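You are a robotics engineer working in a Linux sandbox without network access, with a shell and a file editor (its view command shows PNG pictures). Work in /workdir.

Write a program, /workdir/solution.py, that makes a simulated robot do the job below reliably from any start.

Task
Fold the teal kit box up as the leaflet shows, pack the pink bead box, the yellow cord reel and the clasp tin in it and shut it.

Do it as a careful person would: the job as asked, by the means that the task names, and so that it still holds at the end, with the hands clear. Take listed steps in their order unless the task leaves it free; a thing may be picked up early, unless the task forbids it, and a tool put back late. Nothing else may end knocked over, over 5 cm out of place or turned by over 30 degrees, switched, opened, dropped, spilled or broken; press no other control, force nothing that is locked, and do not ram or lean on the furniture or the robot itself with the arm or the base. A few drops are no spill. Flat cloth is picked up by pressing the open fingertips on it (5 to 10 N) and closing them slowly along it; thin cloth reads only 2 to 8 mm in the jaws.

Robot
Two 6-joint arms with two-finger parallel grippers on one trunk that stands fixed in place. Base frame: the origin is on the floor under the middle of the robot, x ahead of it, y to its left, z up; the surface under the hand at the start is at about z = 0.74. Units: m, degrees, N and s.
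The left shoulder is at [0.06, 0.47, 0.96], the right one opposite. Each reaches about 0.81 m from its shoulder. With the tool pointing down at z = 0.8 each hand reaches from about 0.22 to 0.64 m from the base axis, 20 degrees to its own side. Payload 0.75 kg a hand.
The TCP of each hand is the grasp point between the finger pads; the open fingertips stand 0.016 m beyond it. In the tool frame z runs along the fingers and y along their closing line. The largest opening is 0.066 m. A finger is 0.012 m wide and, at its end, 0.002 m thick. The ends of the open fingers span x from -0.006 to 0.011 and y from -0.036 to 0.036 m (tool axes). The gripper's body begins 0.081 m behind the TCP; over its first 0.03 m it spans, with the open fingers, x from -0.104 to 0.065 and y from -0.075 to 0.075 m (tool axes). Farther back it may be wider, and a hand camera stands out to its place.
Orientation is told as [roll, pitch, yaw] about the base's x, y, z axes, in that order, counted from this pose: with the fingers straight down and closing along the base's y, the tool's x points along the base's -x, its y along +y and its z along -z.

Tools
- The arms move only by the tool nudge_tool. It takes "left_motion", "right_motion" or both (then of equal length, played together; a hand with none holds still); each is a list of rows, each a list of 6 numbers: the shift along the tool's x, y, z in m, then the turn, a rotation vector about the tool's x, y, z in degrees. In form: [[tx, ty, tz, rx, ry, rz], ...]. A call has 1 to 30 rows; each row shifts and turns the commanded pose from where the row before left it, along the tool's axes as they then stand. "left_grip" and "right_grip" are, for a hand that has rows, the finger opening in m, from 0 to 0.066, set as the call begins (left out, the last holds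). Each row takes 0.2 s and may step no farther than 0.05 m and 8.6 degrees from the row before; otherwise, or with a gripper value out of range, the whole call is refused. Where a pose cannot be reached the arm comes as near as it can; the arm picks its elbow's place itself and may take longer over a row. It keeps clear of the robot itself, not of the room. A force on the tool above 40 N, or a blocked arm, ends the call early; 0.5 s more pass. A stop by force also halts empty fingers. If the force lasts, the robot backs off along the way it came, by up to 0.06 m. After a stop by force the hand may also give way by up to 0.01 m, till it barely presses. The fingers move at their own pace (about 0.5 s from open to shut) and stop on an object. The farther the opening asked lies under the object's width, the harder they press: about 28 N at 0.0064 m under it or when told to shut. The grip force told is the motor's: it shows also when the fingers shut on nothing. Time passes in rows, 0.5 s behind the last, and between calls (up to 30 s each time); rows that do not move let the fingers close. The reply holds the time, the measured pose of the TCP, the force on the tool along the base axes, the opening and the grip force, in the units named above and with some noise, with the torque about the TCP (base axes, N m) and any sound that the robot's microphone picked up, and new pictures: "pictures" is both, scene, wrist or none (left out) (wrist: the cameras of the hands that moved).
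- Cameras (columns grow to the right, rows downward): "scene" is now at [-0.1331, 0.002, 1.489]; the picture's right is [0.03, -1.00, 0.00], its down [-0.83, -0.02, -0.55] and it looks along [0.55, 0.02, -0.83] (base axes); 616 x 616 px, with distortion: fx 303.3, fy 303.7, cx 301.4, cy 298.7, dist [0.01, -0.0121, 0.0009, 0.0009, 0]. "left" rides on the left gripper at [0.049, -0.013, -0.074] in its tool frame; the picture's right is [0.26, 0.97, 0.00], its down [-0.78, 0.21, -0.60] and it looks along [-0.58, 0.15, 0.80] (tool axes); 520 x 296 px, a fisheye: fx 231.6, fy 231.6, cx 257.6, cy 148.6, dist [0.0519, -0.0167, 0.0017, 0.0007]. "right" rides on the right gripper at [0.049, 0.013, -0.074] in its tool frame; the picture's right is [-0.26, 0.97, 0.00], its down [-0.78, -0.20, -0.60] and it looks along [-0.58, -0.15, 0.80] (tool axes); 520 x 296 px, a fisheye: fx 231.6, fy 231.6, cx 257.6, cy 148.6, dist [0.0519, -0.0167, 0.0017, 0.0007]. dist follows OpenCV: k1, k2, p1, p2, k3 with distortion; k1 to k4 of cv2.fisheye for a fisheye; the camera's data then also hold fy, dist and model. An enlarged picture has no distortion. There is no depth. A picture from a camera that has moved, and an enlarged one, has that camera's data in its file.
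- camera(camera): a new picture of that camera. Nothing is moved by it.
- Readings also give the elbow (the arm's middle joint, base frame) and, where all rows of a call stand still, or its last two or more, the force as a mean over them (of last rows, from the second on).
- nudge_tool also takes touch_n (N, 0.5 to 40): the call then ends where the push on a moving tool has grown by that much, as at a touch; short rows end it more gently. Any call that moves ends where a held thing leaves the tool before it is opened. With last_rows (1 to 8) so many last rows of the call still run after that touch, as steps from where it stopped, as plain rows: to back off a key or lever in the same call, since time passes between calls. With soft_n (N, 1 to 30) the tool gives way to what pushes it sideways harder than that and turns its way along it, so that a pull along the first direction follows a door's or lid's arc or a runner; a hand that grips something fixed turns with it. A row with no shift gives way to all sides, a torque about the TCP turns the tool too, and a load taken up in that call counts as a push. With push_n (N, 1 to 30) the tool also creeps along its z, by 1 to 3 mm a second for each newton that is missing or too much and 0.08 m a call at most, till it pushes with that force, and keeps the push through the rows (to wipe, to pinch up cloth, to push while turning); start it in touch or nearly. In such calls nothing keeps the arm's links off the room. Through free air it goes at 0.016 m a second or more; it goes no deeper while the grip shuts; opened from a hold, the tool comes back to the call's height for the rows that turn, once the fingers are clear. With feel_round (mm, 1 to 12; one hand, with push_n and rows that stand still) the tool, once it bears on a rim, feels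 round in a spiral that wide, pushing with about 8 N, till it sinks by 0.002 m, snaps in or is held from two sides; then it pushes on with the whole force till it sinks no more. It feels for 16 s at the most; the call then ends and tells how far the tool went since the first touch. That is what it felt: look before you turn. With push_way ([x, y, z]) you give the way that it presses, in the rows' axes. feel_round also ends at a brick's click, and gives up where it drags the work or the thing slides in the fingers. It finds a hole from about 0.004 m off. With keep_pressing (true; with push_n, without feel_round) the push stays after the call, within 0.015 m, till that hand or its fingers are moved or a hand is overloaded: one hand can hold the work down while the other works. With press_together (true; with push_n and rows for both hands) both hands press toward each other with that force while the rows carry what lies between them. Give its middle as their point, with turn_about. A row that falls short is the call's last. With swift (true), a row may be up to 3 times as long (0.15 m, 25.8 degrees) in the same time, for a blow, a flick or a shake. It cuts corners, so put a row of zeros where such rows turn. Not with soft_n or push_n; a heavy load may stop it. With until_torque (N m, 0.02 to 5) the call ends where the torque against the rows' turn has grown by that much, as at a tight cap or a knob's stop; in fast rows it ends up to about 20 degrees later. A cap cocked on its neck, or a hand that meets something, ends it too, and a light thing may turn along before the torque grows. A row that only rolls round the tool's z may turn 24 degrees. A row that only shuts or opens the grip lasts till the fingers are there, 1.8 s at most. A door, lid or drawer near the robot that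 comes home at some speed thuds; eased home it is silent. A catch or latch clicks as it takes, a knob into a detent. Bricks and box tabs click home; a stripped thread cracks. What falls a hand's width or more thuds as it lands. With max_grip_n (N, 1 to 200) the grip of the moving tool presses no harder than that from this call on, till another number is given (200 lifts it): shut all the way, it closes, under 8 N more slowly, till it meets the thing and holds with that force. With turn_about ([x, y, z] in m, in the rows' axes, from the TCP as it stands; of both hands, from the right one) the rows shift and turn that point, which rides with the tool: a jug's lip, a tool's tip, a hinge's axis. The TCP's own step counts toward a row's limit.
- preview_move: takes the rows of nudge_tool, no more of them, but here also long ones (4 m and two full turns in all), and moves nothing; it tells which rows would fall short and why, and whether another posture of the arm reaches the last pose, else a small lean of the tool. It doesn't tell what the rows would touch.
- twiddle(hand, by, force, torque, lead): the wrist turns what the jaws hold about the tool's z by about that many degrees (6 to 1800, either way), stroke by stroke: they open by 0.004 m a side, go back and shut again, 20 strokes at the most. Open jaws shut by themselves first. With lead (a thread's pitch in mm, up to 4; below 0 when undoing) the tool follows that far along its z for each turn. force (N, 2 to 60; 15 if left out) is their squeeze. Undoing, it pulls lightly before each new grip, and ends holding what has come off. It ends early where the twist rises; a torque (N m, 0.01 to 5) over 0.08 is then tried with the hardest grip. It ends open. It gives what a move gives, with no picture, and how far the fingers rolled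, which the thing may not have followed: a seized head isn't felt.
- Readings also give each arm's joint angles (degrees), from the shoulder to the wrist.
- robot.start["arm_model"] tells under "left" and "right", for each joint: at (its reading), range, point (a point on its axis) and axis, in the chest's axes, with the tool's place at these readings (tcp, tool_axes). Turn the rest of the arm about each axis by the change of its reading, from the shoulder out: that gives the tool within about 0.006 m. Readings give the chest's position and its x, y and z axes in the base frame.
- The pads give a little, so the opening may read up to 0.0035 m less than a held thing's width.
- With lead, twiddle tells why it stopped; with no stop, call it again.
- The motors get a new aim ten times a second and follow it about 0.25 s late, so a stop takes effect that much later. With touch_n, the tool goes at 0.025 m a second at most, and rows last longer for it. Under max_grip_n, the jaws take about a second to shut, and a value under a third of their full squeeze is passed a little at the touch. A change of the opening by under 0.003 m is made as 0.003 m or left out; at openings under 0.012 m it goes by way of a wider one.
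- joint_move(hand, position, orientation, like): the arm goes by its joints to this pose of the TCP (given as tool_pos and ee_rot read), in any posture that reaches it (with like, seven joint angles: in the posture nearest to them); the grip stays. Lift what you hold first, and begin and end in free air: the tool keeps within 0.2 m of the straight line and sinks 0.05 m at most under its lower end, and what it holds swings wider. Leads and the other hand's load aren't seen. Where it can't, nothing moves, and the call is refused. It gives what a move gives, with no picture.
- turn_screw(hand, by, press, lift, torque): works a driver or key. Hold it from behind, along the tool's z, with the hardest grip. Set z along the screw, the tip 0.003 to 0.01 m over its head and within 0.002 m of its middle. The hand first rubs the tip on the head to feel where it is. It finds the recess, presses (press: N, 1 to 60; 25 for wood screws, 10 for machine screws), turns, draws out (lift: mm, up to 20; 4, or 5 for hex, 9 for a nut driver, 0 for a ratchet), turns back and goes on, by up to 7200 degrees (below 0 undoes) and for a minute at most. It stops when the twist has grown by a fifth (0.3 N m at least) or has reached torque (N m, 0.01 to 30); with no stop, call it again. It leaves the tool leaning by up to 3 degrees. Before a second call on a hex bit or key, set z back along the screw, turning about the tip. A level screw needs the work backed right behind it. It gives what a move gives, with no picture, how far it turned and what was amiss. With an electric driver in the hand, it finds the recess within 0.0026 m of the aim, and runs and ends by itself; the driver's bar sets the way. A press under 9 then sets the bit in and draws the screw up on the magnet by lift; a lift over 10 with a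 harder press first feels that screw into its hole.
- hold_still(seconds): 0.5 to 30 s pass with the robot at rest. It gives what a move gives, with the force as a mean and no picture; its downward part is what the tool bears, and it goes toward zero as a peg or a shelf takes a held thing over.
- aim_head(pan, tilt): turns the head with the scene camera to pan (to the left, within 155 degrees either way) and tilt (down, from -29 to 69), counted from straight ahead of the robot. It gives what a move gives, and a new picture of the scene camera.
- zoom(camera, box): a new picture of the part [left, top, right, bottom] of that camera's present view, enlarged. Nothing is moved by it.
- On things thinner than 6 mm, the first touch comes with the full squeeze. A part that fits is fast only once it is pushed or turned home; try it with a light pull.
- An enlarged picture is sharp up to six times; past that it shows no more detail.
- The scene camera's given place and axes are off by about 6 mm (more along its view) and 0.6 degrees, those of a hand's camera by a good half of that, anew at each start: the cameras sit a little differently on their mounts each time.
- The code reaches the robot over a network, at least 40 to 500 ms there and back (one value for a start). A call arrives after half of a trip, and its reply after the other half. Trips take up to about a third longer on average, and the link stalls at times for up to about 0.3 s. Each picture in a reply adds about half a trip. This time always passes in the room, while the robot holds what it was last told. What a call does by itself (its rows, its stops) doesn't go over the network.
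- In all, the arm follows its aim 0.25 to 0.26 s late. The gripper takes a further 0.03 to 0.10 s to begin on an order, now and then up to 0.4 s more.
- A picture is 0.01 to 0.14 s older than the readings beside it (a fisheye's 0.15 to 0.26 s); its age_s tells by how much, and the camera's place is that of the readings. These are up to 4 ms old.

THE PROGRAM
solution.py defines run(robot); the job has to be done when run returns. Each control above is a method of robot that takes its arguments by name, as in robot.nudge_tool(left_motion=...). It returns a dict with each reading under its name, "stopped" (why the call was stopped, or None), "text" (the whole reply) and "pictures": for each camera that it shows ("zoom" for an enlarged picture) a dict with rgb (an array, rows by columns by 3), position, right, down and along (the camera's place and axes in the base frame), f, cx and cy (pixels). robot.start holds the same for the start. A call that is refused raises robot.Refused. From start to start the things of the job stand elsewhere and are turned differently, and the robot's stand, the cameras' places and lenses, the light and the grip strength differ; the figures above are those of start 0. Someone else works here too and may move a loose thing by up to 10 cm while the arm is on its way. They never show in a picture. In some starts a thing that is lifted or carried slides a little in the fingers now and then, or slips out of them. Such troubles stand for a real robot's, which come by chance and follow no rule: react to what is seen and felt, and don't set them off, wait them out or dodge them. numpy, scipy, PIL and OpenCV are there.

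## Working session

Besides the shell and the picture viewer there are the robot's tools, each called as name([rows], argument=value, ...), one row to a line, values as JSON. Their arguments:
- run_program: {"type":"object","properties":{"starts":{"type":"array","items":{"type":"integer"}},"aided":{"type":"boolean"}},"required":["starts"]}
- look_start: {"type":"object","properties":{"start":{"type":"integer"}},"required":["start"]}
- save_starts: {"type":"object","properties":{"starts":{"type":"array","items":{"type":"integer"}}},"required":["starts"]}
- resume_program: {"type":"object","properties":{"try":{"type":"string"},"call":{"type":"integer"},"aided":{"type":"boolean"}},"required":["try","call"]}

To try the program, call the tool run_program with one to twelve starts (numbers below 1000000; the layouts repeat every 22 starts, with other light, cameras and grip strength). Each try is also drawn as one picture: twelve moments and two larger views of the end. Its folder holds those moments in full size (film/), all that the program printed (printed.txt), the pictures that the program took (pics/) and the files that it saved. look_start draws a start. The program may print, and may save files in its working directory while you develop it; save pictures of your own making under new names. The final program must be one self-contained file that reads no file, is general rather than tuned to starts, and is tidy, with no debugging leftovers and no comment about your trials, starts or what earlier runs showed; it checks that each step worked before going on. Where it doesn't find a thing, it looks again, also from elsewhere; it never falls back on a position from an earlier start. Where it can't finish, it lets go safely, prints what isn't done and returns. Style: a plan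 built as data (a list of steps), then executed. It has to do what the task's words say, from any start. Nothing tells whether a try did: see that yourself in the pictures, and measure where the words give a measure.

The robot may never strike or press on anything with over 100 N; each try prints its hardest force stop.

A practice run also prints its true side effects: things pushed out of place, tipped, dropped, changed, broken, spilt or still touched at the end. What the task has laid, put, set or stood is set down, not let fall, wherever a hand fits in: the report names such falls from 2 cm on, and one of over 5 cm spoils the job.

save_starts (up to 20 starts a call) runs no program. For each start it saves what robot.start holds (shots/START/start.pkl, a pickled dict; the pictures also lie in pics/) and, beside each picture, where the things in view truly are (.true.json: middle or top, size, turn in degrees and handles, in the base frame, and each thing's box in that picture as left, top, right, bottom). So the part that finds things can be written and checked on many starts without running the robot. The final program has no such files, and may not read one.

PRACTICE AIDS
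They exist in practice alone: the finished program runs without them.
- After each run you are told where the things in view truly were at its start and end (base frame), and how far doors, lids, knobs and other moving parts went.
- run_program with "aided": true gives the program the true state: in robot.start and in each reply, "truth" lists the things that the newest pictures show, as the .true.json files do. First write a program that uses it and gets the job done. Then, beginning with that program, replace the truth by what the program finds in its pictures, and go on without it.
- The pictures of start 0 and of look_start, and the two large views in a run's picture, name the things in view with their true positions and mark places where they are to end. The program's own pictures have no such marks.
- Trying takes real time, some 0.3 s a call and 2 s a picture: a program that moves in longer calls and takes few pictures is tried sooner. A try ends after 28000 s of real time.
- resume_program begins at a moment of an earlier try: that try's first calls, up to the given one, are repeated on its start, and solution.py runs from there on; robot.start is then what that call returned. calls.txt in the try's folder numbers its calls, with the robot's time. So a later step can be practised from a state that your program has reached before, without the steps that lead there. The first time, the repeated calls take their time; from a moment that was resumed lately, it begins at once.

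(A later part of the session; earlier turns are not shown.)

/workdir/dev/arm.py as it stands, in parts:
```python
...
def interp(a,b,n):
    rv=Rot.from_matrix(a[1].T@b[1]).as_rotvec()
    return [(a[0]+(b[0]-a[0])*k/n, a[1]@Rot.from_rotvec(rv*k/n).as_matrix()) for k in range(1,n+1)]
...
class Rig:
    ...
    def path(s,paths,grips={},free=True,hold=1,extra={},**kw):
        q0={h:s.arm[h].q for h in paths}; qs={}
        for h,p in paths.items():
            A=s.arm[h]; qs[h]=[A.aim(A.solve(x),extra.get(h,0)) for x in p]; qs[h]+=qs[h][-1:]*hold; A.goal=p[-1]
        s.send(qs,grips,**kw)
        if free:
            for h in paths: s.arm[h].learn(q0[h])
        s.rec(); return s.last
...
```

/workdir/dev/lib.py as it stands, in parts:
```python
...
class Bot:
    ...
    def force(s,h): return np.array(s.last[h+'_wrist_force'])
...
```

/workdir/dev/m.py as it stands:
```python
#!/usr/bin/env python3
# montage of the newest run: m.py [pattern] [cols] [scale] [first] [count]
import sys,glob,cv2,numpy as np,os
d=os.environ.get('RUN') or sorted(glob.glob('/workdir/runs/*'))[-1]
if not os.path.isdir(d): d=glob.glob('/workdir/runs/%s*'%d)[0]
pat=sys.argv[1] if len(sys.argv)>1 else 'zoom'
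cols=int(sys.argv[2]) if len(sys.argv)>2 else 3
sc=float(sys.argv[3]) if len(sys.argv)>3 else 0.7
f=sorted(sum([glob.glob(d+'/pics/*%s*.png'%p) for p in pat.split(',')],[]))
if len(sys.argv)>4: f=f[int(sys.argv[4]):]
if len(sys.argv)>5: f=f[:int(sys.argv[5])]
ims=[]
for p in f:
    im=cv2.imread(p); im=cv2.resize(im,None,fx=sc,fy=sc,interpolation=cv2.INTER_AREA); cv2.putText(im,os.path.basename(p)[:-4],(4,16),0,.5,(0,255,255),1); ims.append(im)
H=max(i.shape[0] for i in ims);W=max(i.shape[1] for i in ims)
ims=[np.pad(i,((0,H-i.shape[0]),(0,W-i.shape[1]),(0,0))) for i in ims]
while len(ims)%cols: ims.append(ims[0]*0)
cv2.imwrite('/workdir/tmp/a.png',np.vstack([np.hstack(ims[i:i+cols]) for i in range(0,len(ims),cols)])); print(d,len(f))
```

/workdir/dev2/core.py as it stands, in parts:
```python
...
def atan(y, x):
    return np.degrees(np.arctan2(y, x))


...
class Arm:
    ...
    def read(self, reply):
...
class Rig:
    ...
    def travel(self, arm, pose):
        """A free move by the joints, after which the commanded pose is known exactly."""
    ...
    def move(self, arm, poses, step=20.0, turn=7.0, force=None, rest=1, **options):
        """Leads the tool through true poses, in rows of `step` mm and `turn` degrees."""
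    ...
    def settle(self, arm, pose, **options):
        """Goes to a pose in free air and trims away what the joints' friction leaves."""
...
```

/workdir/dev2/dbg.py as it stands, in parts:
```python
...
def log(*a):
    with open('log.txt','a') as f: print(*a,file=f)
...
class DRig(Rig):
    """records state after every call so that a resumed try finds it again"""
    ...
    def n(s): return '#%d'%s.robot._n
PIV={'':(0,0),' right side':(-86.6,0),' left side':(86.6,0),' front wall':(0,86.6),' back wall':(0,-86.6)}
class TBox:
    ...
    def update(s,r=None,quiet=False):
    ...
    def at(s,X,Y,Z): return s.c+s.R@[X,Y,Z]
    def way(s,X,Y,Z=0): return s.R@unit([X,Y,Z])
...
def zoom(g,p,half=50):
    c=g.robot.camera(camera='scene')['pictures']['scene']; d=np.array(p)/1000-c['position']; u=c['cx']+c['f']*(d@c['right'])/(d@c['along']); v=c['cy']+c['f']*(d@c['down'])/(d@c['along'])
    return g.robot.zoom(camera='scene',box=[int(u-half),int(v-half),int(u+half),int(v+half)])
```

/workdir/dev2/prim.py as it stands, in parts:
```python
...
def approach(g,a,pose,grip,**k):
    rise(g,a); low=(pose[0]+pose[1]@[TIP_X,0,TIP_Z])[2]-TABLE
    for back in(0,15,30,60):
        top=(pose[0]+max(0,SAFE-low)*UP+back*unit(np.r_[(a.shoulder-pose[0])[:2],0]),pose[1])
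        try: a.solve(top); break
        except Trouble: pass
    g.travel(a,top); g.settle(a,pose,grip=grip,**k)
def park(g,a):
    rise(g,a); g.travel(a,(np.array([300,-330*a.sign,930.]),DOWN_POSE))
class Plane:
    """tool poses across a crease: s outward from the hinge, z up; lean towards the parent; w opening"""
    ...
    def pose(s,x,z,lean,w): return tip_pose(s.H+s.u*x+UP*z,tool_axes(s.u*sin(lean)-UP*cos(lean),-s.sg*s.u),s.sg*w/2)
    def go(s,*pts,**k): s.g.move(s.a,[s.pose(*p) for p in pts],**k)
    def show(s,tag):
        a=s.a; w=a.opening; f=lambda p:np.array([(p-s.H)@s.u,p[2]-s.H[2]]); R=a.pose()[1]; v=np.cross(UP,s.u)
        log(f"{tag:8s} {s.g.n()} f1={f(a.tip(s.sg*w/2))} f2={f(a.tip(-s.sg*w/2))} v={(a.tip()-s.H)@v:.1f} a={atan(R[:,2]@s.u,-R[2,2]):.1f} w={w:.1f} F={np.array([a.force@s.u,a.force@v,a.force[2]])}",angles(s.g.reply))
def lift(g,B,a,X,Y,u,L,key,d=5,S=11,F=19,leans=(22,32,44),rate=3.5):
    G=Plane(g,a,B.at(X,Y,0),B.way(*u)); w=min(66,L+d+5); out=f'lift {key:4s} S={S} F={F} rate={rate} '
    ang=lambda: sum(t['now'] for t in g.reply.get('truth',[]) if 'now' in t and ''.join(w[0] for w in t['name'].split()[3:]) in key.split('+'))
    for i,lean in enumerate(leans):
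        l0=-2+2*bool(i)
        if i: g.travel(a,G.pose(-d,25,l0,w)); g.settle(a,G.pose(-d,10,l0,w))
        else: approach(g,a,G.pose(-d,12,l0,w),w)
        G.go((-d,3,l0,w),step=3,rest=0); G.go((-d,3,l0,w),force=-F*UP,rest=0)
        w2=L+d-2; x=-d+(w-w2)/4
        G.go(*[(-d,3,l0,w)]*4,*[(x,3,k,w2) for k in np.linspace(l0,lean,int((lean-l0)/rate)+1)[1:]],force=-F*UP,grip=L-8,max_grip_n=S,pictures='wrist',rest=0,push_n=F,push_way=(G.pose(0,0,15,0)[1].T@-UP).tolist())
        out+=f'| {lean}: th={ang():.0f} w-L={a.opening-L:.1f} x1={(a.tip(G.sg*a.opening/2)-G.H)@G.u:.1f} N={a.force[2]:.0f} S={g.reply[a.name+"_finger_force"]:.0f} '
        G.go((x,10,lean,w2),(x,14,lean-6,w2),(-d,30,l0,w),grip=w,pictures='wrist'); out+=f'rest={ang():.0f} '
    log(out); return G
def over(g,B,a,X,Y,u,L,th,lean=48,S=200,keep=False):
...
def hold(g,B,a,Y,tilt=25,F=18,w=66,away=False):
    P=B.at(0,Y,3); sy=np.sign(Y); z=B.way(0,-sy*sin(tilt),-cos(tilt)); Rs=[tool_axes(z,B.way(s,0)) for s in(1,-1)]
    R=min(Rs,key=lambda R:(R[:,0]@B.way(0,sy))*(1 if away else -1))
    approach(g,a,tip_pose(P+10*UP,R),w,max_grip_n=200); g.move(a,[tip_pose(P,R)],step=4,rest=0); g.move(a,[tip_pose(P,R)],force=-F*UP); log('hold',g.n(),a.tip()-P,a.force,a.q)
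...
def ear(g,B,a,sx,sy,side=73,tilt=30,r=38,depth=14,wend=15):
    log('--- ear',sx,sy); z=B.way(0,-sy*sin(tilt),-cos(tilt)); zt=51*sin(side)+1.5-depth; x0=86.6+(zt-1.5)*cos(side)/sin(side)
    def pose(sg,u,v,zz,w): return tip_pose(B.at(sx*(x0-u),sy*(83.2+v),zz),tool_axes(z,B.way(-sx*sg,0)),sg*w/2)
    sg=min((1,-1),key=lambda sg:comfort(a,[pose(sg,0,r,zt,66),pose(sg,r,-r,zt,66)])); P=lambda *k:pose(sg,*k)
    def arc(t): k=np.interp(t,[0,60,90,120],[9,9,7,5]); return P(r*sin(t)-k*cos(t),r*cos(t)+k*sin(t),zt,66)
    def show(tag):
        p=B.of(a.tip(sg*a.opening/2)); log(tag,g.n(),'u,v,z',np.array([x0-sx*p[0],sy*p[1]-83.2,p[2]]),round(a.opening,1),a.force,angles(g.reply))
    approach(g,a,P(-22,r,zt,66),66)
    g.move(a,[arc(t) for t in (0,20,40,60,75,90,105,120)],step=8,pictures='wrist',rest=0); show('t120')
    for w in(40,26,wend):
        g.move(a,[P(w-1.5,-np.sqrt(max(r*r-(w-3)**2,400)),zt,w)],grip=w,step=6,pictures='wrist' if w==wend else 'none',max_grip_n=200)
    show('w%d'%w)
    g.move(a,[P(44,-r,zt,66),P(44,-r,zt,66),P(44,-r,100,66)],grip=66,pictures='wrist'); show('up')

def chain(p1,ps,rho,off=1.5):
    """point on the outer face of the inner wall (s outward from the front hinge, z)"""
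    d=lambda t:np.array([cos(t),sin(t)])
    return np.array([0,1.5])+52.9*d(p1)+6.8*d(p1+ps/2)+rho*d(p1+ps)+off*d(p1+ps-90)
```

```bash
cd /workdir; python3 - <<'E'
s=open('dev2/prim.py').read()
s=s.replace("""def arc(t): k=np.interp(t,[0,60,90,120],[9,9,7,5]); return P(r*sin(t)-k*cos(t),r*cos(t)+k*sin(t),zt,66)""","""def arc(t): k=np.interp(t,[0,60,90,120],[9,9,7,5]); return P(r*sin(t)-k*cos(t),r*cos(t)+k*sin(t),zt,54)""")
s=s.replace("""    approach(g,a,P(-22,r,zt,66),66)
    g.move(a,[arc(t) for t in (0,20,40,60,75,90,105,120)],step=8,pictures='wrist',rest=0); show('t120')""","""    approach(g,a,P(-18,r,zt,0),0)
    g.move(a,[arc(t) for t in (30,30,30,45,60,75,90,105,120)],step=8,grip=54,pictures='wrist',rest=0); show('t120')""")
s=s.replace("g.move(a,[P(44,-r,zt,66),P(44,-r,zt,66),P(44,-r,100,66)],grip=66,pictures='wrist')","g.move(a,[P(44,-r,zt,66),P(44,-r,zt,66),P(44,-r,100,66)],grip=66,pictures='wrist')")
s+='''
def front(g,B,a):
    G=Plane(g,a,B.at(0,86.6,0),B.way(0,1),leans=(0,-20,-38)); log('--- front',G.sg)
    approach(g,a,G.pose(122,14,-38,0),0); G.go((120,4,-38,0),step=4); G.show('down')
    G.go((105,5,-38,0),*[(*chain(p,s,r),-38,0) for p,s,r in((12,24,45),(30,38,42),(45,48,40),(60,57,38))],step=8,pictures='both'); G.show('60')
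    G.go(*[(*chain(p,s,r),-38,54) for p,s,r in((62,60,36),(75,73,35),(88,90,35))],grip=54,step=7,pictures='both'); G.show('90')
    for p,s,l in((88,115,25),(88,140,10),(89,162,0),(90,180,0)):
        b=chain(p,s,35); w=(1.5+30*cos(p)-b[0])/cos(l)
        G.go((*b,-l,w),grip=w,step=6,turn=4,pictures='both',max_grip_n=200); G.show('psi%d'%s)
    G.go(*[(*b,0,w)]*3,grip=0,pictures='both'); G.show('shut')
    G.go(*[(b[0]-12,b[1],0,w+24)]*3,grip=w+24,pictures='both'); G.show('open')
    G.go((b[0]-28,b[1],0,66),(b[0]-28,100,0,66),grip=66,pictures='both'); G.show('up')
'''
open('dev2/prim.py','w').write(s)
E
cat > solution.py <<'E'
import sys; sys.path.insert(0,'/workdir/dev2')
from prim import *
def run(robot):
    g=DRig(robot); B=TBox(g)
    ear(g,B,g.R,-1,-1,side=62); B.update()
    park(g,g.L); hold(g,B,g.R,-45,tilt=25,w=0,away=True); B.update()
    front(g,B,g.L); park(g,g.L); B.update(); zoom(g,B.at(0,40,30),60)
E
```

```text
(no output)
```

resume_program(try="030_start8", call=251, aided=true)

```text
start 8: the program ran to its end; ended at 563 s after 38 calls; force stops 0; side effects: kb box is still touched; picture: runs/032_start8/film.png
truly, at the start (base frame, m): teal kit box middle [0.446, 0.062, 0.741], turned 180.0 degrees; pink bead box middle [0.488, 0.357, 0.75], turned -105.0 degrees; teal kit box inside top [0.446, 0.06, 0.743], turned 180.0 degrees; yellow cord reel middle [0.666, 0.228, 0.75], turned 134.0 degrees; clasp tin middle [0.611, -0.292, 0.749], turned 34.0 degrees; teal kit box right lid wing middle [0.344, -0.163, 0.741], turned to 0.0 degrees (shut 90.0, open 0.0); teal kit box right back ear middle [0.333, -0.051, 0.741], turned to 0.0 degrees (shut 90.0, open 0.0); teal kit box lid middle [0.446, -0.16, 0.741],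 turned to 0.0 degrees (shut 90.0, open 0.0); teal kit box back wall middle [0.446, -0.052, 0.741], turned to -0.0 degrees (shut 90.0, open 0.0); teal kit box right front ear middle [0.333, 0.174, 0.741], turned to -0.0 degrees (shut 90.0, open 0.0); teal kit box wall top middle [0.446, 0.205, 0.741], turned to -0.0 degrees (shut 90.0, open 0.0); teal kit box inner wall middle [0.446, 0.234, 0.741], turned to -0.0 degrees (shut 90.0, open 0.0); teal kit box front wall middle [0.446, 0.175, 0.741], turned to -0.0 degrees (shut 90.0, open 0.0); teal kit box lid flap middle [0.446, -0.263, 0.741], turned to 0.0 degrees (shut 90.0, open 0.0); teal kit box right side middle [0.333, 0.062, 0.741], turned to -0.0 degrees (shut 90.0, open 0.0); teal kit box left lid wing middle [0.549, -0.163, 0.741], turned to 0.0 degrees (shut 90.0, open 0.0)
truly, at the end (base frame, m): teal kit box middle [0.401, 0.085, 0.741], turned 180.0 degrees; pink bead box middle [0.488, 0.357, 0.75], turned -105.0 degrees; teal kit box inside top [0.401, 0.083, 0.743], turned 180.0 degrees; yellow cord reel middle [0.666, 0.228, 0.75], turned 134.0 degrees; clasp tin middle [0.611, -0.292, 0.749], turned 34.0 degrees; teal kit box back wall middle [0.401, -0.029, 0.741], turned to 0.2 degrees (shut 90.0, open 0.0); teal kit box left back ear middle [0.477, 0.002, 0.78], turned to 90.3 degrees (shut 90.0, open 0.0); teal kit box right back ear middle [0.32, 0.007, 0.78], turned to 99.8 degrees (shut 90.0, open 0.0); teal kit box left side middle [0.502, 0.085, 0.764], turned to 56.9 degrees (shut 90.0, open 0.0); teal kit box right side middle [0.298, 0.085, 0.762], turned to 50.8 degrees (shut 90.0, open 0.0); teal kit box front wall middle [0.401, 0.182, 0.766], turned to 66.4 degrees (shut 90.0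, open 0.0); teal kit box left front ear middle [0.478, 0.166, 0.78], turned to 93.7 degrees (shut 90.0, open 0.0); teal kit box right front ear middle [0.321, 0.166, 0.781], turned to 94.3 degrees (shut 90.0, open 0.0); teal kit box inner wall middle [0.401, 0.179, 0.818], turned to 45.0 degrees (shut 90.0, open 0.0); teal kit box lid middle [0.401, -0.137, 0.742], turned to -0.1 degrees (shut 90.0, open 0.0); teal kit box wall top middle [0.401, 0.193, 0.794], turned to 13.0 degrees (shut 90.0, open 0.0)
truly, parts that move: teal kit box right lid wing turns from 90 (shut) to 0 (open) degrees: 0 at the start, 0 to 0.1 on the way, 0.1 at the end; teal kit box right back ear turns from 90 (shut) to 0 (open) degrees: 0 at the start, 0 to 172 on the way, 99.8 at the end; teal kit box lid turns from 90 (shut) to 0 (open) degrees: 0 at the start, -0.1 to 0.1 on the way, -0.1 at the end; teal kit box back wall turns from 90 (shut) to 0 (open) degrees: -0 at the start, -0.9 to 0.9 on the way, 0.2 at the end; teal kit box right front ear turns from 90 (shut) to 0 (open) degrees: -0 at the start, -0.1 to 164.9 on the way, 94.3 at the end; teal kit box wall top turns from 90 (shut) to 0 (open) degrees: -0 at the start, -0 to 29.3 on the way, 13 at the end; teal kit box inner wall turns from 90 (shut) to 0 (open) degrees: -0 at the start, -0 to 87.3 on the way, 45 at the end; teal kit box front wall turns from 90 (shut) to 0 (open) degrees: -0 at the start, -0.2 to 114.9 on the way, 66.4 at the end
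```

```bash
cd /workdir; dev/l | cut -c1-230
```

```text
resumed /workdir/runs/030_start8/st.pkl
box #2 [394.8  78. ] -1.3 5 iw=13.8 lbe=90.5 lfe=90.1 ls=66.2 rfe=88.2 rs=59.8
--- ear -1 -1
t120 #6 u,v,z [ 37.  -12.7  31.5] 53.8 [-1.4 -3.4  1.2] iw=13.8 lbe=90.4 lfe=90 ls=66.2 rbe=124.9 rfe=88.2 rs=57.5
    > stopped in row 3 (right hand): the held thing left the tool; the commanded pose is now the measured one
w15 #11 u,v,z [ 15.5 -35.2  32.4] 15.4 [-0.3 -1.7 -0.4] iw=13.8 lbe=90.4 lfe=90 ls=66.2 rbe=172 rfe=88.1 rs=64.7
up #12 u,v,z [ 44.1 -37.3  98.3] 66.0 [ 0.1 -0.5 -1.5] iw=13.8 lbe=90.4 lfe=90 ls=66.2 rbe=100 rfe=88.1 rs=59.8
box #13 [400.2  84. ] 0.0 5 iw=13.8 lbe=90.4 lfe=90 ls=66.2 rbe=99.9 rfe=88.1 rs=59.8
hold #20 [1.1 0.8 2.6] [-0.9  3.8 16.3] [ 51.5  53.8  66.2  20.6  42.6 124.7]
box #21 [400.8  85. ] 0.0 6 lbe=90.4 lfe=90 ls=66.2 rbe=99.9 rfe=88.1 rs=59.8
--- front -1
down     #25 f1=[119.1   4.4] f2=[119.1   4.4] v=-0.2 a=-38.0 w=0.0 F=[0.9 2.7 2. ] iw=13.8 lbe=90.4 lfe=90 ls=66.2 rbe=99.9 rfe=88.1 rs=59.8
60       #26 f1=[11.3 89.4] f2=[11.3 89.4] v=-0.5 a=-38.1 w=0.0 F=[3.6 2.9 1.9] fw=69.3 iw=27.8 lbe=90.4 lfe=90 ls=66.2 rbe=99.9 rfe=88.1 rs=59.8 wt=10.4
90       #27 f1=[-40.5  67.5] f2=[ 1.8 33.7] v=-1.3 a=-38.6 w=54.1 F=[2.2 5.1 5.8] fw=104.1 iw=36.5 lbe=90.3 lfe=136.2 ls=65.1 rbe=99.9 rfe=128.4 rs=62 wt=16.5
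psi115   #28 f1=[-44.5  56.2] f2=[-4.9 36.6] v=-1.2 a=-26.3 w=44.2 F=[-0.6  4.   9.7] fw=107 iw=46.4 lbe=90.3 lfe=145.9 ls=64.4 rbe=99.9 rfe=145.6 rs=63.8 wt=25.1
psi140   #29 f1=[-43.8  51.9] f2=[-11.2  44.7] v=-1.8 a=-12.5 w=33.4 F=[ 0.3  7.3 17.4] fw=108.3 iw=49.9 lbe=90.3 lfe=155.5 ls=65.4 rbe=99.9 rfe=155.3 rs=64.7 wt=29.3
psi162   #30 f1=[-39.7  50.1] f2=[-17.5  48.8] v=-2.3 a=-3.4 w=22.3 F=[-4.8  4.3 22.5] fw=111.5 iw=55.2 lbe=90.3 lfe=154.3 ls=58 rbe=99.9 rfe=153.9 rs=57.4 wt=27.8
psi180   #31 f1=[-35.5  48.7] f2=[-20.1  47.7] v=-2.3 a=-3.7 w=15.5 F=[-10.4   1.1  16.3] fw=114.4 iw=61.9 lbe=90.3 lfe=155.6 ls=53.7 rbe=99.9 rfe=155.1 rs=52.8 wt=27.4
shut     #32 f1=[-32.2  48.3] f2=[-20.3  47.5] v=-2.3 a=-3.7 w=11.9 F=[-10.2   2.7  18.2] fw=114.9 iw=87.3 lbe=90.3 lfe=162.3 ls=53.7 rbe=99.9 rfe=161.8 rs=52.5 wt=15.3
open     #33 f1=[-38.   44.9] f2=[-3.2 43. ] v=-2.9 a=-3.0 w=34.8 F=[-5.4  1.8  9.6] fw=113.7 iw=77.3 lbe=90.3 lfe=161.2 ls=54.2 rbe=99.9 rfe=160.5 rs=52.4 wt=23.9
up       #34 f1=[-36.3 100.5] f2=[ 29.7 100.4] v=-0.7 a=-0.1 w=66.0 F=[-0.6 -0.4 -1.2] fw=66.4 iw=45 lbe=90.3 lfe=93.9 ls=56.9 rbe=99.8 rfe=94.4 rs=50.8 wt=13
box #37 [401.2  84.8] -0.0 6 fw=66.4 iw=45 lbe=90.3 lfe=93.7 ls=56.9 rbe=99.8 rfe=94.3 rs=50.8 wt=13
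```

```bash
cd /workdir; ls runs/032_start8/pics | tr '\n' ' '; python3 dev/m.py left 3 0.8
```

```text
298_scene.json 298_scene.png 299_scene.json 299_scene.png 303_right.json 303_right.png 306_right.json 306_right.png 308_right.json 308_right.png 309_right.json 309_right.png 310_scene.json 310_scene.png 318_scene.json 318_scene.png 323_left.json 323_left.png 323_scene.json 323_scene.png 324_left.json 324_left.png 324_scene.json 324_scene.png 325_left.json 325_left.png 325_scene.json 325_scene.png 326_left.json 326_left.png 326_scene.json 326_scene.png 327_left.json 327_left.png 327_scene.json 327_scene.png 328_left.json 328_left.png 328_scene.json 328_scene.png 329_left.json 329_left.png 329_scene.json 329_scene.png 330_left.json 330_left.png 330_scene.json 330_scene.png 331_left.json 331_left.png 331_scene.json 331_scene.png 334_scene.json 334_scene.png 335_scene.json 335_scene.png 336_zoom.json 336_zoom.png /workdir/runs/032_start8 9
```

View /workdir/tmp/a.png

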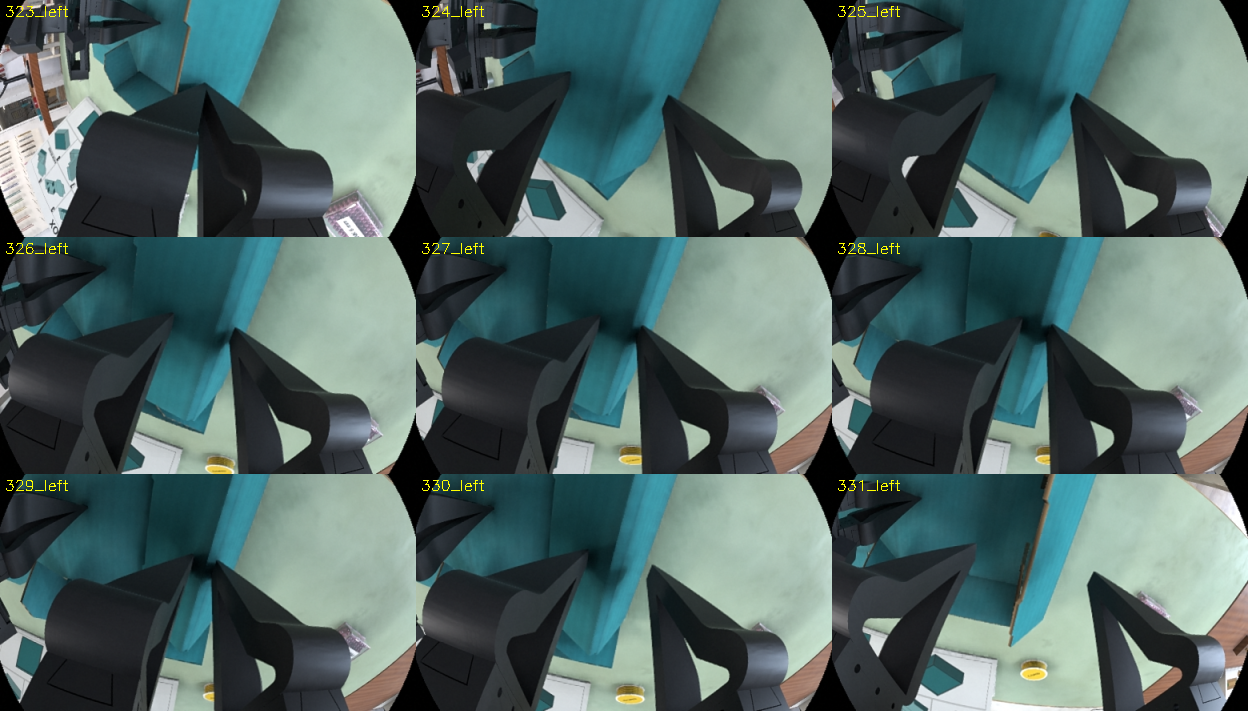

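```bash
cd /workdir
python3 - <<'E'
s=open('dev2/prim.py').read()
s=s.replace("""G.go((x,10,lean,w2),(x,14,lean-6,w2),(-d,30,l0,w),grip=w,pictures='wrist')""","""G.go((x,10,lean,w2),(x,16,lean-4,w2),(-d,30,lean/2,w2),grip=min(w,a.opening+7),rest=0,pictures='wrist')""")
s=s.replace("if i: g.travel(a,G.pose(-d,25,l0,w)); g.settle(a,G.pose(-d,10,l0,w))","if i: g.travel(a,G.pose(-d,32,l0,w)); G.go((-d,32,l0,w),grip=w,rest=0); g.settle(a,G.pose(-d,10,l0,w))")
s+='''
def press(g,B,a,X,Y,u,L,th,target=167,lean=33,F=19,key=None):
    G=Plane(g,a,B.at(X,Y,0),B.way(*u)); x1=L*cos(th)+1.5*sin(th)-64; log('--- press',X,Y,G.sg,round(x1))
    e=180-target; wend=(1.5-1.5*cos(e)-x1*sin(e))/sin(lean+e)
    way=lambda l:(G.pose(0,0,l,0)[1].T@-UP).tolist()
    g.travel(a,G.pose(x1+6,L+15,0,66)); G.go((x1+6,L+15,0,66),grip=66,rest=0); G.go((x1+5,L-15,0,66),(x1,10,0,66),rest=0); G.go((x1,3,0,66),step=4,rest=0); G.show('down')
    G.go((x1,3,0,66),force=-F*UP,rest=0)
    G.go((x1,3,lean,66),turn=4.2,force=-F*UP,push_n=F,push_way=way(lean/2),rest=0,pictures='wrist'); G.show('lean')
    for w in np.linspace(66,wend,4)[1:]:
        G.go((x1,3,lean,w),step=4.5,force=-F*UP,grip=w,max_grip_n=30,pictures='wrist',rest=1); G.show('w%d'%w)
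    G.go((x1,12,lean,wend),(x1+10,25,lean,wend),rest=0); G.go((x1+10,40,lean/2,66),(x1+10,L+20,0,66),grip=66,rest=0,pictures='wrist'); G.show('up')
'''
s=s.replace("for p,s,r in((12,24,45),(30,38,42),(45,48,40),(60,57,38))],step=8,pictures='both'); G.show('60')","for p,s,r in((0,62,38),(15,68,38),(30,73,38),(45,78,37),(60,82,36))],step=8,pictures='both'); G.show('60')")
s=s.replace("approach(g,a,G.pose(122,14,-38,0),0); G.go((120,4,-38,0),step=4); G.show('down')\n    G.go((105,5,-38,0),","approach(g,a,G.pose(105,28,-38,0),0); G.show('down')\n    G.go(")
s=s.replace("((62,60,36),(75,73,35),(88,90,35))","((62,83,36),(75,88,35),(87,95,35))")
open('dev2/prim.py','w').write(s)
E
cat > solution.py <<'E'
import sys; sys.path.insert(0,'/workdir/dev2')
from prim import *
def run(robot):
    g=DRig(robot); B=TBox(g); a=g.L
    for X,Y,u,L,key,k in((0,139.5,(0,1),57.7,'iw+wt',dict(S=7,d=4,leans=(30,44))),(86.6,30,(1,0),53.2,'ls',dict(S=7)),(-86.6,30,(-1,0),53.2,'rs',dict(S=7))):
        lift(g,B,a,X,Y,u,L,key,**k); B.update()
        if key=='iw+wt': over(g,B,a,0,143,u,54.3,B.ang['iw']+B.ang['wt'])
        else: over(g,B,a,X,Y,u,L,B.ang[key])
        B.update()
    for X,key in((-86.6,'rs'),(86.6,'ls')):
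        press(g,B,a,X,20,(np.sign(X),0),53.2,B.ang[key]); B.update()
E
```

```text
(no output)
```

resume_program(try="025_start8", call=138, aided=true)

```text
start 8: the program crashed; ended at 299 s after 29 calls; force stops 0; side effects: none; picture: runs/033_start8/film.png
truly, at the start (base frame, m): teal kit box middle [0.446, 0.062, 0.741], turned 180.0 degrees; pink bead box middle [0.488, 0.357, 0.75], turned -105.0 degrees; teal kit box inside top [0.446, 0.06, 0.743], turned 180.0 degrees; yellow cord reel middle [0.666, 0.228, 0.75], turned 134.0 degrees; clasp tin middle [0.611, -0.292, 0.749], turned 34.0 degrees; teal kit box right lid wing middle [0.344, -0.163, 0.741], turned to 0.0 degrees (shut 90.0, open 0.0); teal kit box right back ear middle [0.333, -0.051, 0.741], turned to 0.0 degrees (shut 90.0, open 0.0); teal kit box lid middle [0.446, -0.16, 0.741], turned to 0.0 degrees (shut 90.0, open 0.0); teal kit box back wall middle [0.446, -0.052, 0.741], turned to -0.0 degrees (shut 90.0, open 0.0); teal kit box right front ear middle [0.333, 0.174, 0.741], turned to -0.0 degrees (shut 90.0, open 0.0); teal kit box wall top middle [0.446, 0.205, 0.741], turned to -0.0 degrees (shut 90.0, open 0.0); teal kit box inner wall middle [0.446, 0.234, 0.741], turned to -0.0 degrees (shut 90.0, open 0.0); teal kit box front wall middle [0.446, 0.175, 0.741], turned to -0.0 degrees (shut 90.0, open 0.0); teal kit box lid flap middle [0.446, -0.263, 0.741], turned to 0.0 degrees (shut 90.0, open 0.0); teal kit box right side middle [0.333, 0.062, 0.741], turned to -0.0 degrees (shut 90.0, open 0.0); teal kit box left lid wing middle [0.549, -0.163, 0.741], turned to 0.0 degrees (shut 90.0, open 0.0)
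truly, at the end (base frame, m): teal kit box middle [0.398, 0.058, 0.741], turned 177.0 degrees; pink bead box middle [0.488, 0.357, 0.75], turned -105.0 degrees; teal kit box inside top [0.398, 0.056, 0.743], turned 177.0 degrees; yellow cord reel middle [0.666, 0.228, 0.75], turned 134.0 degrees; clasp tin middle [0.611, -0.292, 0.749], turned 34.0 degrees; teal kit box left side middle [0.511, 0.052, 0.742], turned to 0.2 degrees (shut 90.0, open 0.0); teal kit box left front ear middle [0.517, 0.165, 0.742], turned to 0.1 degrees (shut 90.0, open 0.0); teal kit box front wall middle [0.404, 0.171, 0.742], turned to 0.1 degrees (shut 90.0, open 0.0); teal kit box wall top middle [0.406, 0.201, 0.742], turned to 11.6 degrees (shut 90.0, open 0.0); teal kit box inner wall middle [0.407, 0.228, 0.753], turned to 10.8 degrees (shut 90.0, open 0.0); teal kit box left back ear middle [0.506, -0.06, 0.742], turned to 0.9 degrees (shut 90.0, open 0.0); teal kit box lid flap middle [0.382, -0.266, 0.742], turned to 0.0 degrees (shut 90.0, open 0.0); teal kit box back wall middle [0.393, -0.055, 0.742], turned to 0.0 degrees (shut 90.0, open 0.0); teal kit box right lid wing middle [0.285, -0.161, 0.742], turned to 0.0 degrees (shut 90.0, open 0.0); teal kit box right side middle [0.285, 0.064, 0.742], turned to 0.1 degrees (shut 90.0, open 0.0); teal kit box right front ear middle [0.291, 0.176, 0.742], turned to 0.1 degrees (shut 90.0, open 0.0)
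truly, parts that move: teal kit box right lid wing turns from 90 (shut) to 0 (open) degrees: 0 at the start, 0 to 0 on the way, 0 at the end; teal kit box right back ear turns from 90 (shut) to 0 (open) degrees: 0 at the start, 0 to 0.2 on the way, 0.2 at the end; teal kit box lid turns from 90 (shut) to 0 (open) degrees: 0 at the start, 0 to 0 on the way, -0 at the end; teal kit box back wall turns from 90 (shut) to 0 (open) degrees: -0 at the start, -0 to -0 on the way, 0 at the end; teal kit box right front ear turns from 90 (shut) to 0 (open) degrees: -0 at the start, -0 to 0.1 on the way, 0.1 at the end; teal kit box wall top turns from 90 (shut) to 0 (open) degrees: -0 at the start, -0 to 28.5 on the way, 11.6 at the end; teal kit box inner wall turns from 90 (shut) to 0 (open) degrees: -0 at the start, -0.3 to 24.6 on the way, 10.8 at the end; teal kit box front wall turns from 90 (shut) to 0 (open) degrees: -0 at the start, -0.2 to 2.5 on the way, 0.1 at the end
Traceback (most recent call last):
  File "solution.py", line 6, in run
    lift(g,B,a,X,Y,u,L,key,**k); B.update()
    ~~~~^^^^^^^^^^^^^^^^^^^^^^^
  File "/workdir/dev2/prim.py", line 40, in lift
    else: approach(g,a,G.pose(-d,12,l0,w),w)
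          ~~~~~~~~^^^^^^^^^^^^^^^^^^^^^^^^^^
  File "/workdir/dev2/prim.py", line 20, in approach
    g.travel(a,top); g.settle(a,pose,grip=grip,**k)
                     ~~~~~~~~^^^^^^^^^^^^^^^^^^^^^^
  File "/workdir/dev2/core.py", line 242, in settle
    self.move(arm, [pose], **options)
    ~~~~~~~~~^^^^^^^^^^^^^^^^^^^^^^^^
  File "/workdir/dev2/core.py", line 228, in move
    joints = [arm.solve(pose) for pose in path[1:]]
              ~~~~~~~~~^^^^^^
  File "/workdir/dev2/core.py", line 147, in solve
    raise Trouble(f"a pose lies beyond the {self.name} arm's joint limits {q.round()}")
core.Trouble: a pose lies beyond the left arm's joint limits [ 39.  69.  25.   2.  88. 126.]
```

```bash
cd /workdir; dev/l | cut -c1-230
```

```text
resumed /workdir/runs/032_start8/st.pkl
box #2 [399.4  85.6] -3.0 5 
lift iw+wt S=7 F=19 rate=3.5 | 30: th=36 w-L=1.9 x1=-1.6 N=18 S=5 rest=4 | 44: th=53 w-L=0.5 x1=-2.3 N=21 S=4 rest=16 
box #16 [399.3  85.9] -2.9 7 iw=6.6 wt=9
--- over 0 143 -1
down     #19 f1=[-3.4  4.3] f2=[61.8  4.2] v=-0.3 a=-0.1 w=65.2 F=[-0.6 -0.1  1.3] iw=6.6 wt=9
t45      #20 f1=[22.9 24.1] f2=[39.5 24.1] v=0.7 a=0.0 w=16.6 F=[-1.4 -1.9 -1.4] iw=15.6 wt=17.8
    > stopped in row 4 (left hand): the held thing left the tool; the commanded pose is now the measured one
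t65      #23 f1=[15.7 36.4] f2=[22.8 36.4] v=-0.6 a=-0.1 w=7.1 F=[-1.7 -0.8  1.8] iw=10.8 wt=11.6
t90      #24 f1=[-1.5 41.4] f2=[-1.5 41.4] v=-0.0 a=0.1 w=0.0 F=[2.3 3.  0.3] iw=10.8 wt=11.6
lean     #25 f1=[-31.1  29. ] f2=[-31.1  29. ] v=1.1 a=48.0 w=0.0 F=[4.1 3.1 1.7] iw=10.8 wt=11.6
up       #27 f1=[-5.  67.4] f2=[25.  67.4] v=-0.0 a=-0.0 w=30.0 F=[ 0.  -0.3 -2.6] iw=10.8 wt=11.6
box #28 [398.3  58.3] -2.9 7 iw=10.8 wt=11.6
```

```bash
cd /workdir
cat >> dev2/prim.py <<'E'

def angle_of(g,key): return sum(t['now'] for t in g.reply.get('truth',[]) if 'now' in t and ''.join(w[0] for w in t['name'].split()[3:]) in key.split('+'))
def bend(g,B,a,X,Y,u,L,key,th0,lean,S=7,F=19,first=False,rate=3.5,extra=4):
    G=Plane(g,a,B.at(X,Y,0),B.way(*u)); c=L*cos(th0)+1.5*sin(th0); d=max(0,L*sin(th0)-3); x1=np.clip(c+5-66-.12*d,-50,-4); l0=-2*(th0<4)
    def width(l):
        ex=x1*cos(l)+1.5*sin(l); ez=-x1*sin(l)+1.5*cos(l)+d
        return np.sqrt(max(L*L-ez*ez,0))-ex-.12*d
    top=max(32,L*sin(th0)+18)
    if first: approach(g,a,G.pose(x1,12,l0,66),66)
    else: g.travel(a,G.pose(x1,top,l0,66)); G.go((x1,top,l0,66),grip=66,rest=0); g.settle(a,G.pose(x1,10,l0,66))
    G.go((x1,3,l0,66),step=3,rest=0); G.go((x1,3,l0,66),force=-F*UP,rest=0)
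    wl=width(lean)
    G.go(*[(x1,3,l0,w) for w in np.linspace(66,width(0)-2,4)],*[(x1,3,k,width(k)-2) for k in np.linspace(l0,lean,int((lean-l0)/rate)+1)[1:]],force=-F*UP,grip=wl-2-extra,max_grip_n=S,pictures='wrist',rest=0,push_n=F,push_way=(G.pose(0,0,lean/2,0)[1].T@-UP).tolist())
    w=a.opening; out=f'{key:5s} {g.n()} th0={th0:.0f} x1={x1:.0f} lean {lean}: th={angle_of(g,key):.0f} w={w:.1f} (plan {wl:.1f}) f1={(a.tip(G.sg*w/2)-G.H)@G.u:.1f} N={a.force[2]:.0f} S={g.reply[a.name+"_finger_force"]:.0f} '
    w2=min(66,w+7); G.go((x1,10,lean,w2),(x1+3,18,lean-2,w2),(x1+8,28,lean-8,w2),grip=w2,rest=0); G.go((x1+8,max(35,L*sin(th0+25)+8),lean/2,66),grip=66,rest=0,pictures='wrist')
    log(out+f'rest={angle_of(g,key):.0f}'); return G
def crease(g,B,a,X,Y,u,L,key,upto=48,**k):
    for i in range(7):
        th=sum(B.ang.get(n,0) for n in key.split('+'))
        if th>=upto: break
        bend(g,B,a,X,Y,u,L,key,th,(28 if '+' in key else 23) if th<3.5 else 42,first=i==0,S=7 if th<20 else 10,**k); B.update()
E
cat > solution.py <<'E'
import sys; sys.path.insert(0,'/workdir/dev2')
from prim import *
def run(robot):
    g=DRig(robot); B=TBox(g); a=g.L
    crease(g,B,a,0,139.5,(0,1),57.7,'iw+wt',upto=13)
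    for X,key in((86.6,'ls'),(-86.6,'rs')):
        crease(g,B,a,X,30,(np.sign(X),0),53.2,key)
        press(g,B,a,X,30,(np.sign(X),0),53.2,B.ang[key]); B.update()
E
```

```text
(no output)
```

resume_program(try="025_start8", call=138, aided=true)

```text
start 8: the program crashed; ended at 408 s after 82 calls; force stops 0; side effects: none; picture: runs/034_start8/film.png
truly, at the start (base frame, m): teal kit box middle [0.446, 0.062, 0.741], turned 180.0 degrees; pink bead box middle [0.488, 0.357, 0.75], turned -105.0 degrees; teal kit box inside top [0.446, 0.06, 0.743], turned 180.0 degrees; yellow cord reel middle [0.666, 0.228, 0.75], turned 134.0 degrees; clasp tin middle [0.611, -0.292, 0.749], turned 34.0 degrees; teal kit box right lid wing middle [0.344, -0.163, 0.741], turned to 0.0 degrees (shut 90.0, open 0.0); teal kit box right back ear middle [0.333, -0.051, 0.741], turned to 0.0 degrees (shut 90.0, open 0.0); teal kit box lid middle [0.446, -0.16, 0.741], turned to 0.0 degrees (shut 90.0, open 0.0); teal kit box back wall middle [0.446, -0.052, 0.741], turned to -0.0 degrees (shut 90.0, open 0.0); teal kit box right front ear middle [0.333, 0.174, 0.741], turned to -0.0 degrees (shut 90.0, open 0.0); teal kit box wall top middle [0.446, 0.205, 0.741], turned to -0.0 degrees (shut 90.0, open 0.0); teal kit box inner wall middle [0.446, 0.234, 0.741], turned to -0.0 degrees (shut 90.0, open 0.0); teal kit box front wall middle [0.446, 0.175, 0.741], turned to -0.0 degrees (shut 90.0, open 0.0); teal kit box lid flap middle [0.446, -0.263, 0.741], turned to 0.0 degrees (shut 90.0, open 0.0); teal kit box right side middle [0.333, 0.062, 0.741], turned to -0.0 degrees (shut 90.0, open 0.0); teal kit box left lid wing middle [0.549, -0.163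, 0.741], turned to 0.0 degrees (shut 90.0, open 0.0)
truly, at the end (base frame, m): teal kit box middle [0.336, 0.083, 0.742], turned -177.0 degrees; pink bead box middle [0.488, 0.357, 0.75], turned -105.0 degrees; teal kit box inside top [0.336, 0.081, 0.743], turned -177.0 degrees; yellow cord reel middle [0.666, 0.228, 0.75], turned 134.0 degrees; clasp tin middle [0.611, -0.292, 0.749], turned 34.0 degrees; teal kit box right side middle [0.223, 0.077, 0.742], turned to 0.0 degrees (shut 90.0, open 0.0); teal kit box right front ear middle [0.217, 0.189, 0.742], turned to -0.0 degrees (shut 90.0, open 0.0); teal kit box right back ear middle [0.229, -0.036, 0.742], turned to 0.1 degrees (shut 90.0, open 0.0); teal kit box front wall middle [0.33, 0.196, 0.742], turned to -0.0 degrees (shut 90.0, open 0.0); teal kit box wall top middle [0.328, 0.226, 0.742], turned to 5.4 degrees (shut 90.0, open 0.0); teal kit box back wall middle [0.342, -0.03, 0.742], turned to -0.0 degrees (shut 90.0, open 0.0); teal kit box inner wall middle [0.327, 0.254, 0.75], turned to 12.9 degrees (shut 90.0, open 0.0); teal kit box lid flap middle [0.353, -0.242, 0.742], turned to 0.0 degrees (shut 90.0, open 0.0); teal kit box left side middle [0.431, 0.088, 0.767], turned to 72.1 degrees (shut 90.0, open 0.0); teal kit box left front ear middle [0.425, 0.2, 0.767], turned to -0.6 degrees (shut 90.0, open 0.0); teal kit box left back ear middle [0.437, -0.025, 0.767], turned to -0.4 degrees (shut 90.0, open 0.0)
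truly, parts that move: teal kit box right lid wing turns from 90 (shut) to 0 (open) degrees: 0 at the start, 0 to 0 on the way, 0 at the end; teal kit box right back ear turns from 90 (shut) to 0 (open) degrees: 0 at the start, 0 to 0.3 on the way, 0.1 at the end; teal kit box lid turns from 90 (shut) to 0 (open) degrees: 0 at the start, 0 to 0 on the way, 0 at the end; teal kit box back wall turns from 90 (shut) to 0 (open) degrees: -0 at the start, -0 to 0.3 on the way, -0 at the end; teal kit box right front ear turns from 90 (shut) to 0 (open) degrees: -0 at the start, -0 to 0.1 on the way, -0 at the end; teal kit box wall top turns from 90 (shut) to 0 (open) degrees: -0 at the start, -0 to 19.8 on the way, 5.4 at the end; teal kit box inner wall turns from 90 (shut) to 0 (open) degrees: -0 at the start, -0 to 35.6 on the way, 12.9 at the end; teal kit box front wall turns from 90 (shut) to 0 (open) degrees: -0 at the start, -0.2 to 0.4 on the way, -0 at the end
Traceback (most recent call last):
  File "solution.py", line 7, in run
    crease(g,B,a,X,30,(np.sign(X),0),53.2,key)
    ~~~~~~^^^^^^^^^^^^^^^^^^^^^^^^^^^^^^^^^^^^
  File "/workdir/dev2/prim.py", line 130, in crease
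    bend(g,B,a,X,Y,u,L,key,th,(28 if '+' in key else 23) if th<3.5 else 42,first=i==0,S=7 if th<20 else 10,**k); B.update()
    ~~~~^^^^^^^^^^^^^^^^^^^^^^^^^^^^^^^^^^^^^^^^^^^^^^^^^^^^^^^^^^^^^^^^^^^^^^^^^^^^^^^^^^^^^^^^^^^^^^^^^^^^^^^
  File "/workdir/dev2/prim.py", line 118, in bend
    if first: approach(g,a,G.pose(x1,12,l0,66),66)
              ~~~~~~~~^^^^^^^^^^^^^^^^^^^^^^^^^^^^
  File "/workdir/dev2/prim.py", line 20, in approach
    g.travel(a,top); g.settle(a,pose,grip=grip,**k)
                     ~~~~~~~~^^^^^^^^^^^^^^^^^^^^^^
  File "/workdir/dev2/core.py", line 242, in settle
    self.move(arm, [pose], **options)
    ~~~~~~~~~^^^^^^^^^^^^^^^^^^^^^^^^
  File "/workdir/dev2/core.py", line 238, in move
    raise Trouble(stop)
core.Trouble: the arm fell short of a pose
```

```bash
cd /workdir; dev/l | cut -c1-230
```

```text
resumed /workdir/runs/033_start8/st.pkl
box #2 [399.4  85.6] -3.0 5 
iw+wt #7 th0=0 x1=-4 lean 28: th=35 w=59.9 (plan 60.4) f1=-2.1 N=18 S=5 rest=3
box #10 [399.4  85.5] -2.9 7 
iw+wt #16 th0=3 x1=-4 lean 28: th=38 w=59.2 (plan 60.4) f1=-1.5 N=23 S=6 rest=7
box #19 [399.3  86. ] -2.9 7 iw=3.4 wt=3.8
iw+wt #25 th0=7 x1=-4 lean 42: th=55 w=57.0 (plan 58.6) f1=-2.0 N=23 S=7 rest=18
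box #28 [399.   86.5] -2.8 7 iw=12.9 wt=5.3
ls    #34 th0=0 x1=-8 lean 23: th=29 w=59.9 (plan 59.6) f1=-11.3 N=16 S=6 rest=9
box #37 [393.6  87.4] -1.7 5 iw=12.9 ls=9.3 wt=5.3
ls    #44 th0=9 x1=-9 lean 42: th=59 w=56.3 (plan 56.6) f1=-12.5 N=18 S=4 rest=27
box #47 [389.4  89.6] -1.0 5 iw=12.9 ls=26.6 wt=5.3
ls    #55 th0=27 x1=-15 lean 42: th=79 w=45.7 (plan 50.2) f1=-13.4 N=21 S=9 rest=40
box #58 [381.2  87.8] -0.7 5 iw=12.9 ls=39.7 wt=5.3
ls    #65 th0=40 x1=-23 lean 42: th=117 w=28.3 (plan 36.5) f1=-20.8 N=19 S=0 rest=60
box #68 [360.4  86.4] 2.3 5 iw=12.9 ls=59.7 wt=5.3
--- press 86.6 30 -1 -36
down     #72 f1=[-37.1   3.8] f2=[28.9  3.7] v=-1.1 a=-0.1 w=66.0 F=[ 1.  -0.2  0.8] iw=12.9 ls=59.7 wt=5.3
lean     #74 f1=[-37.9   3. ] f2=[16.  37.1] v=1.2 a=32.3 w=63.8 F=[ 0.5 -0.4 23.1] iw=12.9 ls=84.9 wt=5.3
w47      #75 f1=[-33.9   3.1] f2=[ 4.6 27.9] v=2.0 a=32.7 w=45.8 F=[ 5.6 -0.7 23.4] iw=12.9 ls=95.5 wt=5.4
w29      #76 f1=[-31.7   3.1] f2=[-9.3 17.5] v=1.6 a=32.8 w=26.6 F=[ 6.2 -2.6 29.1] iw=12.9 ls=114.9 wt=5.4
w11      #77 f1=[-29.7   3.3] f2=[-19.3  10.2] v=2.6 a=33.1 w=12.5 F=[10.  -5.2 24.4] iw=12.9 ls=134.3 wt=5.4
up       #79 f1=[-26.   67.4] f2=[39.6 67.9] v=0.0 a=0.4 w=65.6 F=[-3.6  3.   0.9] iw=12.9 ls=72.1 wt=5.4
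box #80 [335.8  82.6] 3.0 5 iw=12.9 ls=72.1 wt=5.4
    > left hand out of reach, approached as far as the arm can: row 3 (row 3: the arm would meet the robot's body; short by 0.004 m and 0.0 degrees)
```

```bash
cd /workdir
python3 - <<'E'
s=open('dev2/prim.py').read()
i=s.index('def bend(')
s=s[:i]+'''def shift(g,B):
    d=[1000*np.array(t.get('pivot',t['centre']))-B.at(*PIV[t['name'][12:]],0) for t in g.reply.get('truth',[]) if t['name'].startswith('teal') and t['name'][12:] in PIV]
    return (np.mean(d,0)@B.R)[:2] if d else None
def bend(g,B,a,X,Y,u,L,key,th0,lean,S=7,F=19,first=False,rate=3.5,target=167,verbose=False):
    G=Plane(g,a,B.at(X,Y,0),B.way(*u)); d0=max(0,L*sin(th0)-3); x1=np.clip(L*cos(th0)+1.5*sin(th0)+5-66-.12*d0,-.95*L,-4); l0=-2*(th0<4)
    d1=min(d0,L+x1*sin(lean)-2.5)
    def width(l):
        d=d0+(d1-d0)*l/lean; ex=x1*cos(l)+1.5*sin(l); ez=-x1*sin(l)+1.5*cos(l)+d
        return np.sqrt(max(L*L-ez*ez,0))-ex-.12*d
    if th0<36: legs=[([(l0,w) for w in np.linspace(66,width(0)-2,4)]+[(k,width(k)-2) for k in np.linspace(l0,lean,int((lean-l0)/rate)+1)[1:]],4,S)]
    else:
        legs=[([(k,width(k)) for k in np.linspace(lean*p,lean*q,5)[1:]],2,10) for p,q in((0,.4),(.4,.75),(.75,1))]
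        wt=-x1*cos(lean)+1
        if wt<width(lean)-3: legs.append(([(lean,w) for w in np.linspace(width(lean),wt,4)[1:]],0,14))
        if th0>58:
            r=-x1*sin(lean)+1.5; F=23
            for ts in((140,146,152),(157,162,target)):
                pts=[np.array([r*cos(t)+1.5*sin(t)-x1,r*sin(t)-1.5*cos(t)-1.5]) for t in ts]; legs.append(([(atan(p[1],p[0]),np.hypot(*p)) for p in pts],1,30))
    top=max(32,L*sin(th0)+14)
    if first: approach(g,a,G.pose(x1,12,l0,66),66)
    else: g.travel(a,G.pose(x1,top,l0,66)); g.settle(a,G.pose(x1,10,l0,66),grip=66)
    G.go((x1,3,l0,66),step=3,rest=0); G.go((x1,3,l0,66),force=-F*UP,rest=0)
    def leg(pts,grip,F,**k):
        G.go(*[(x1,3,*p) for p in pts],force=-F*UP,grip=grip,pictures='wrist',rest=0,push_n=F,push_way=(G.pose(0,0,pts[len(pts)//2][0],0)[1].T@-UP).tolist(),**k)
        if verbose: log(f'      lean {pts[-1][0]:.0f} w={a.opening:.1f} ({pts[-1][1]:.1f}) th={angle_of(g,key):.0f} f1={(a.tip(G.sg*a.opening/2)-G.H)@G.u:.1f} N={a.force[2]:.0f} S={g.reply[a.name+"_finger_force"]:.0f}',shift(g,B))
    for pts,squeeze,S in legs: leg(pts,pts[-1][1]-squeeze,F,max_grip_n=S)
    w=a.opening; out=f'{key:5s} {g.n()} th0={th0:.0f} x1={x1:.0f} lean {lean}: th={angle_of(g,key):.0f} w={w:.1f} (plan {pts[-1][1]:.1f}) f1={(a.tip(G.sg*w/2)-G.H)@G.u:.1f} N={a.force[2]:.0f} S={g.reply[a.name+"_finger_force"]:.0f} '
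    while w<40: w+=16; leg([(lean,w)]*2,w,15)
    leg([(k,66) for k in np.linspace(lean-6,4,5)],66,13)
    G.go((x1,max(35,L*sin(min(90,th0+25))+12),0,66),rest=0,pictures='wrist')
    log(out+f'rest={angle_of(g,key):.0f}'); return G
def crease(g,B,a,X,Y,u,L,key,upto=84,**k):
    for i in range(8):
        th=sum(B.ang.get(n,0) for n in key.split('+'))
        if th>=upto: break
        bend(g,B,a,X,Y,u,L,key,th,(30 if '+' in key else 23) if th<2.5 else 42 if th<58 else 40,first=i==0,S=7 if th<20 else 10,verbose=th>36,**k); B.update()
'''
open('dev2/prim.py','w').write(s)
E
cat > solution.py <<'E'
import sys; sys.path.insert(0,'/workdir/dev2')
from prim import *
def run(robot):
    g=DRig(robot); B=TBox(g); a=g.L
    crease(g,B,a,0,139.5,(0,1),57.7,'iw+wt',upto=13)
    for X,key in((86.6,'ls'),(-86.6,'rs')):
        crease(g,B,a,X,30,(np.sign(X),0),53.2,key)
E
```

```text
(no output)
```

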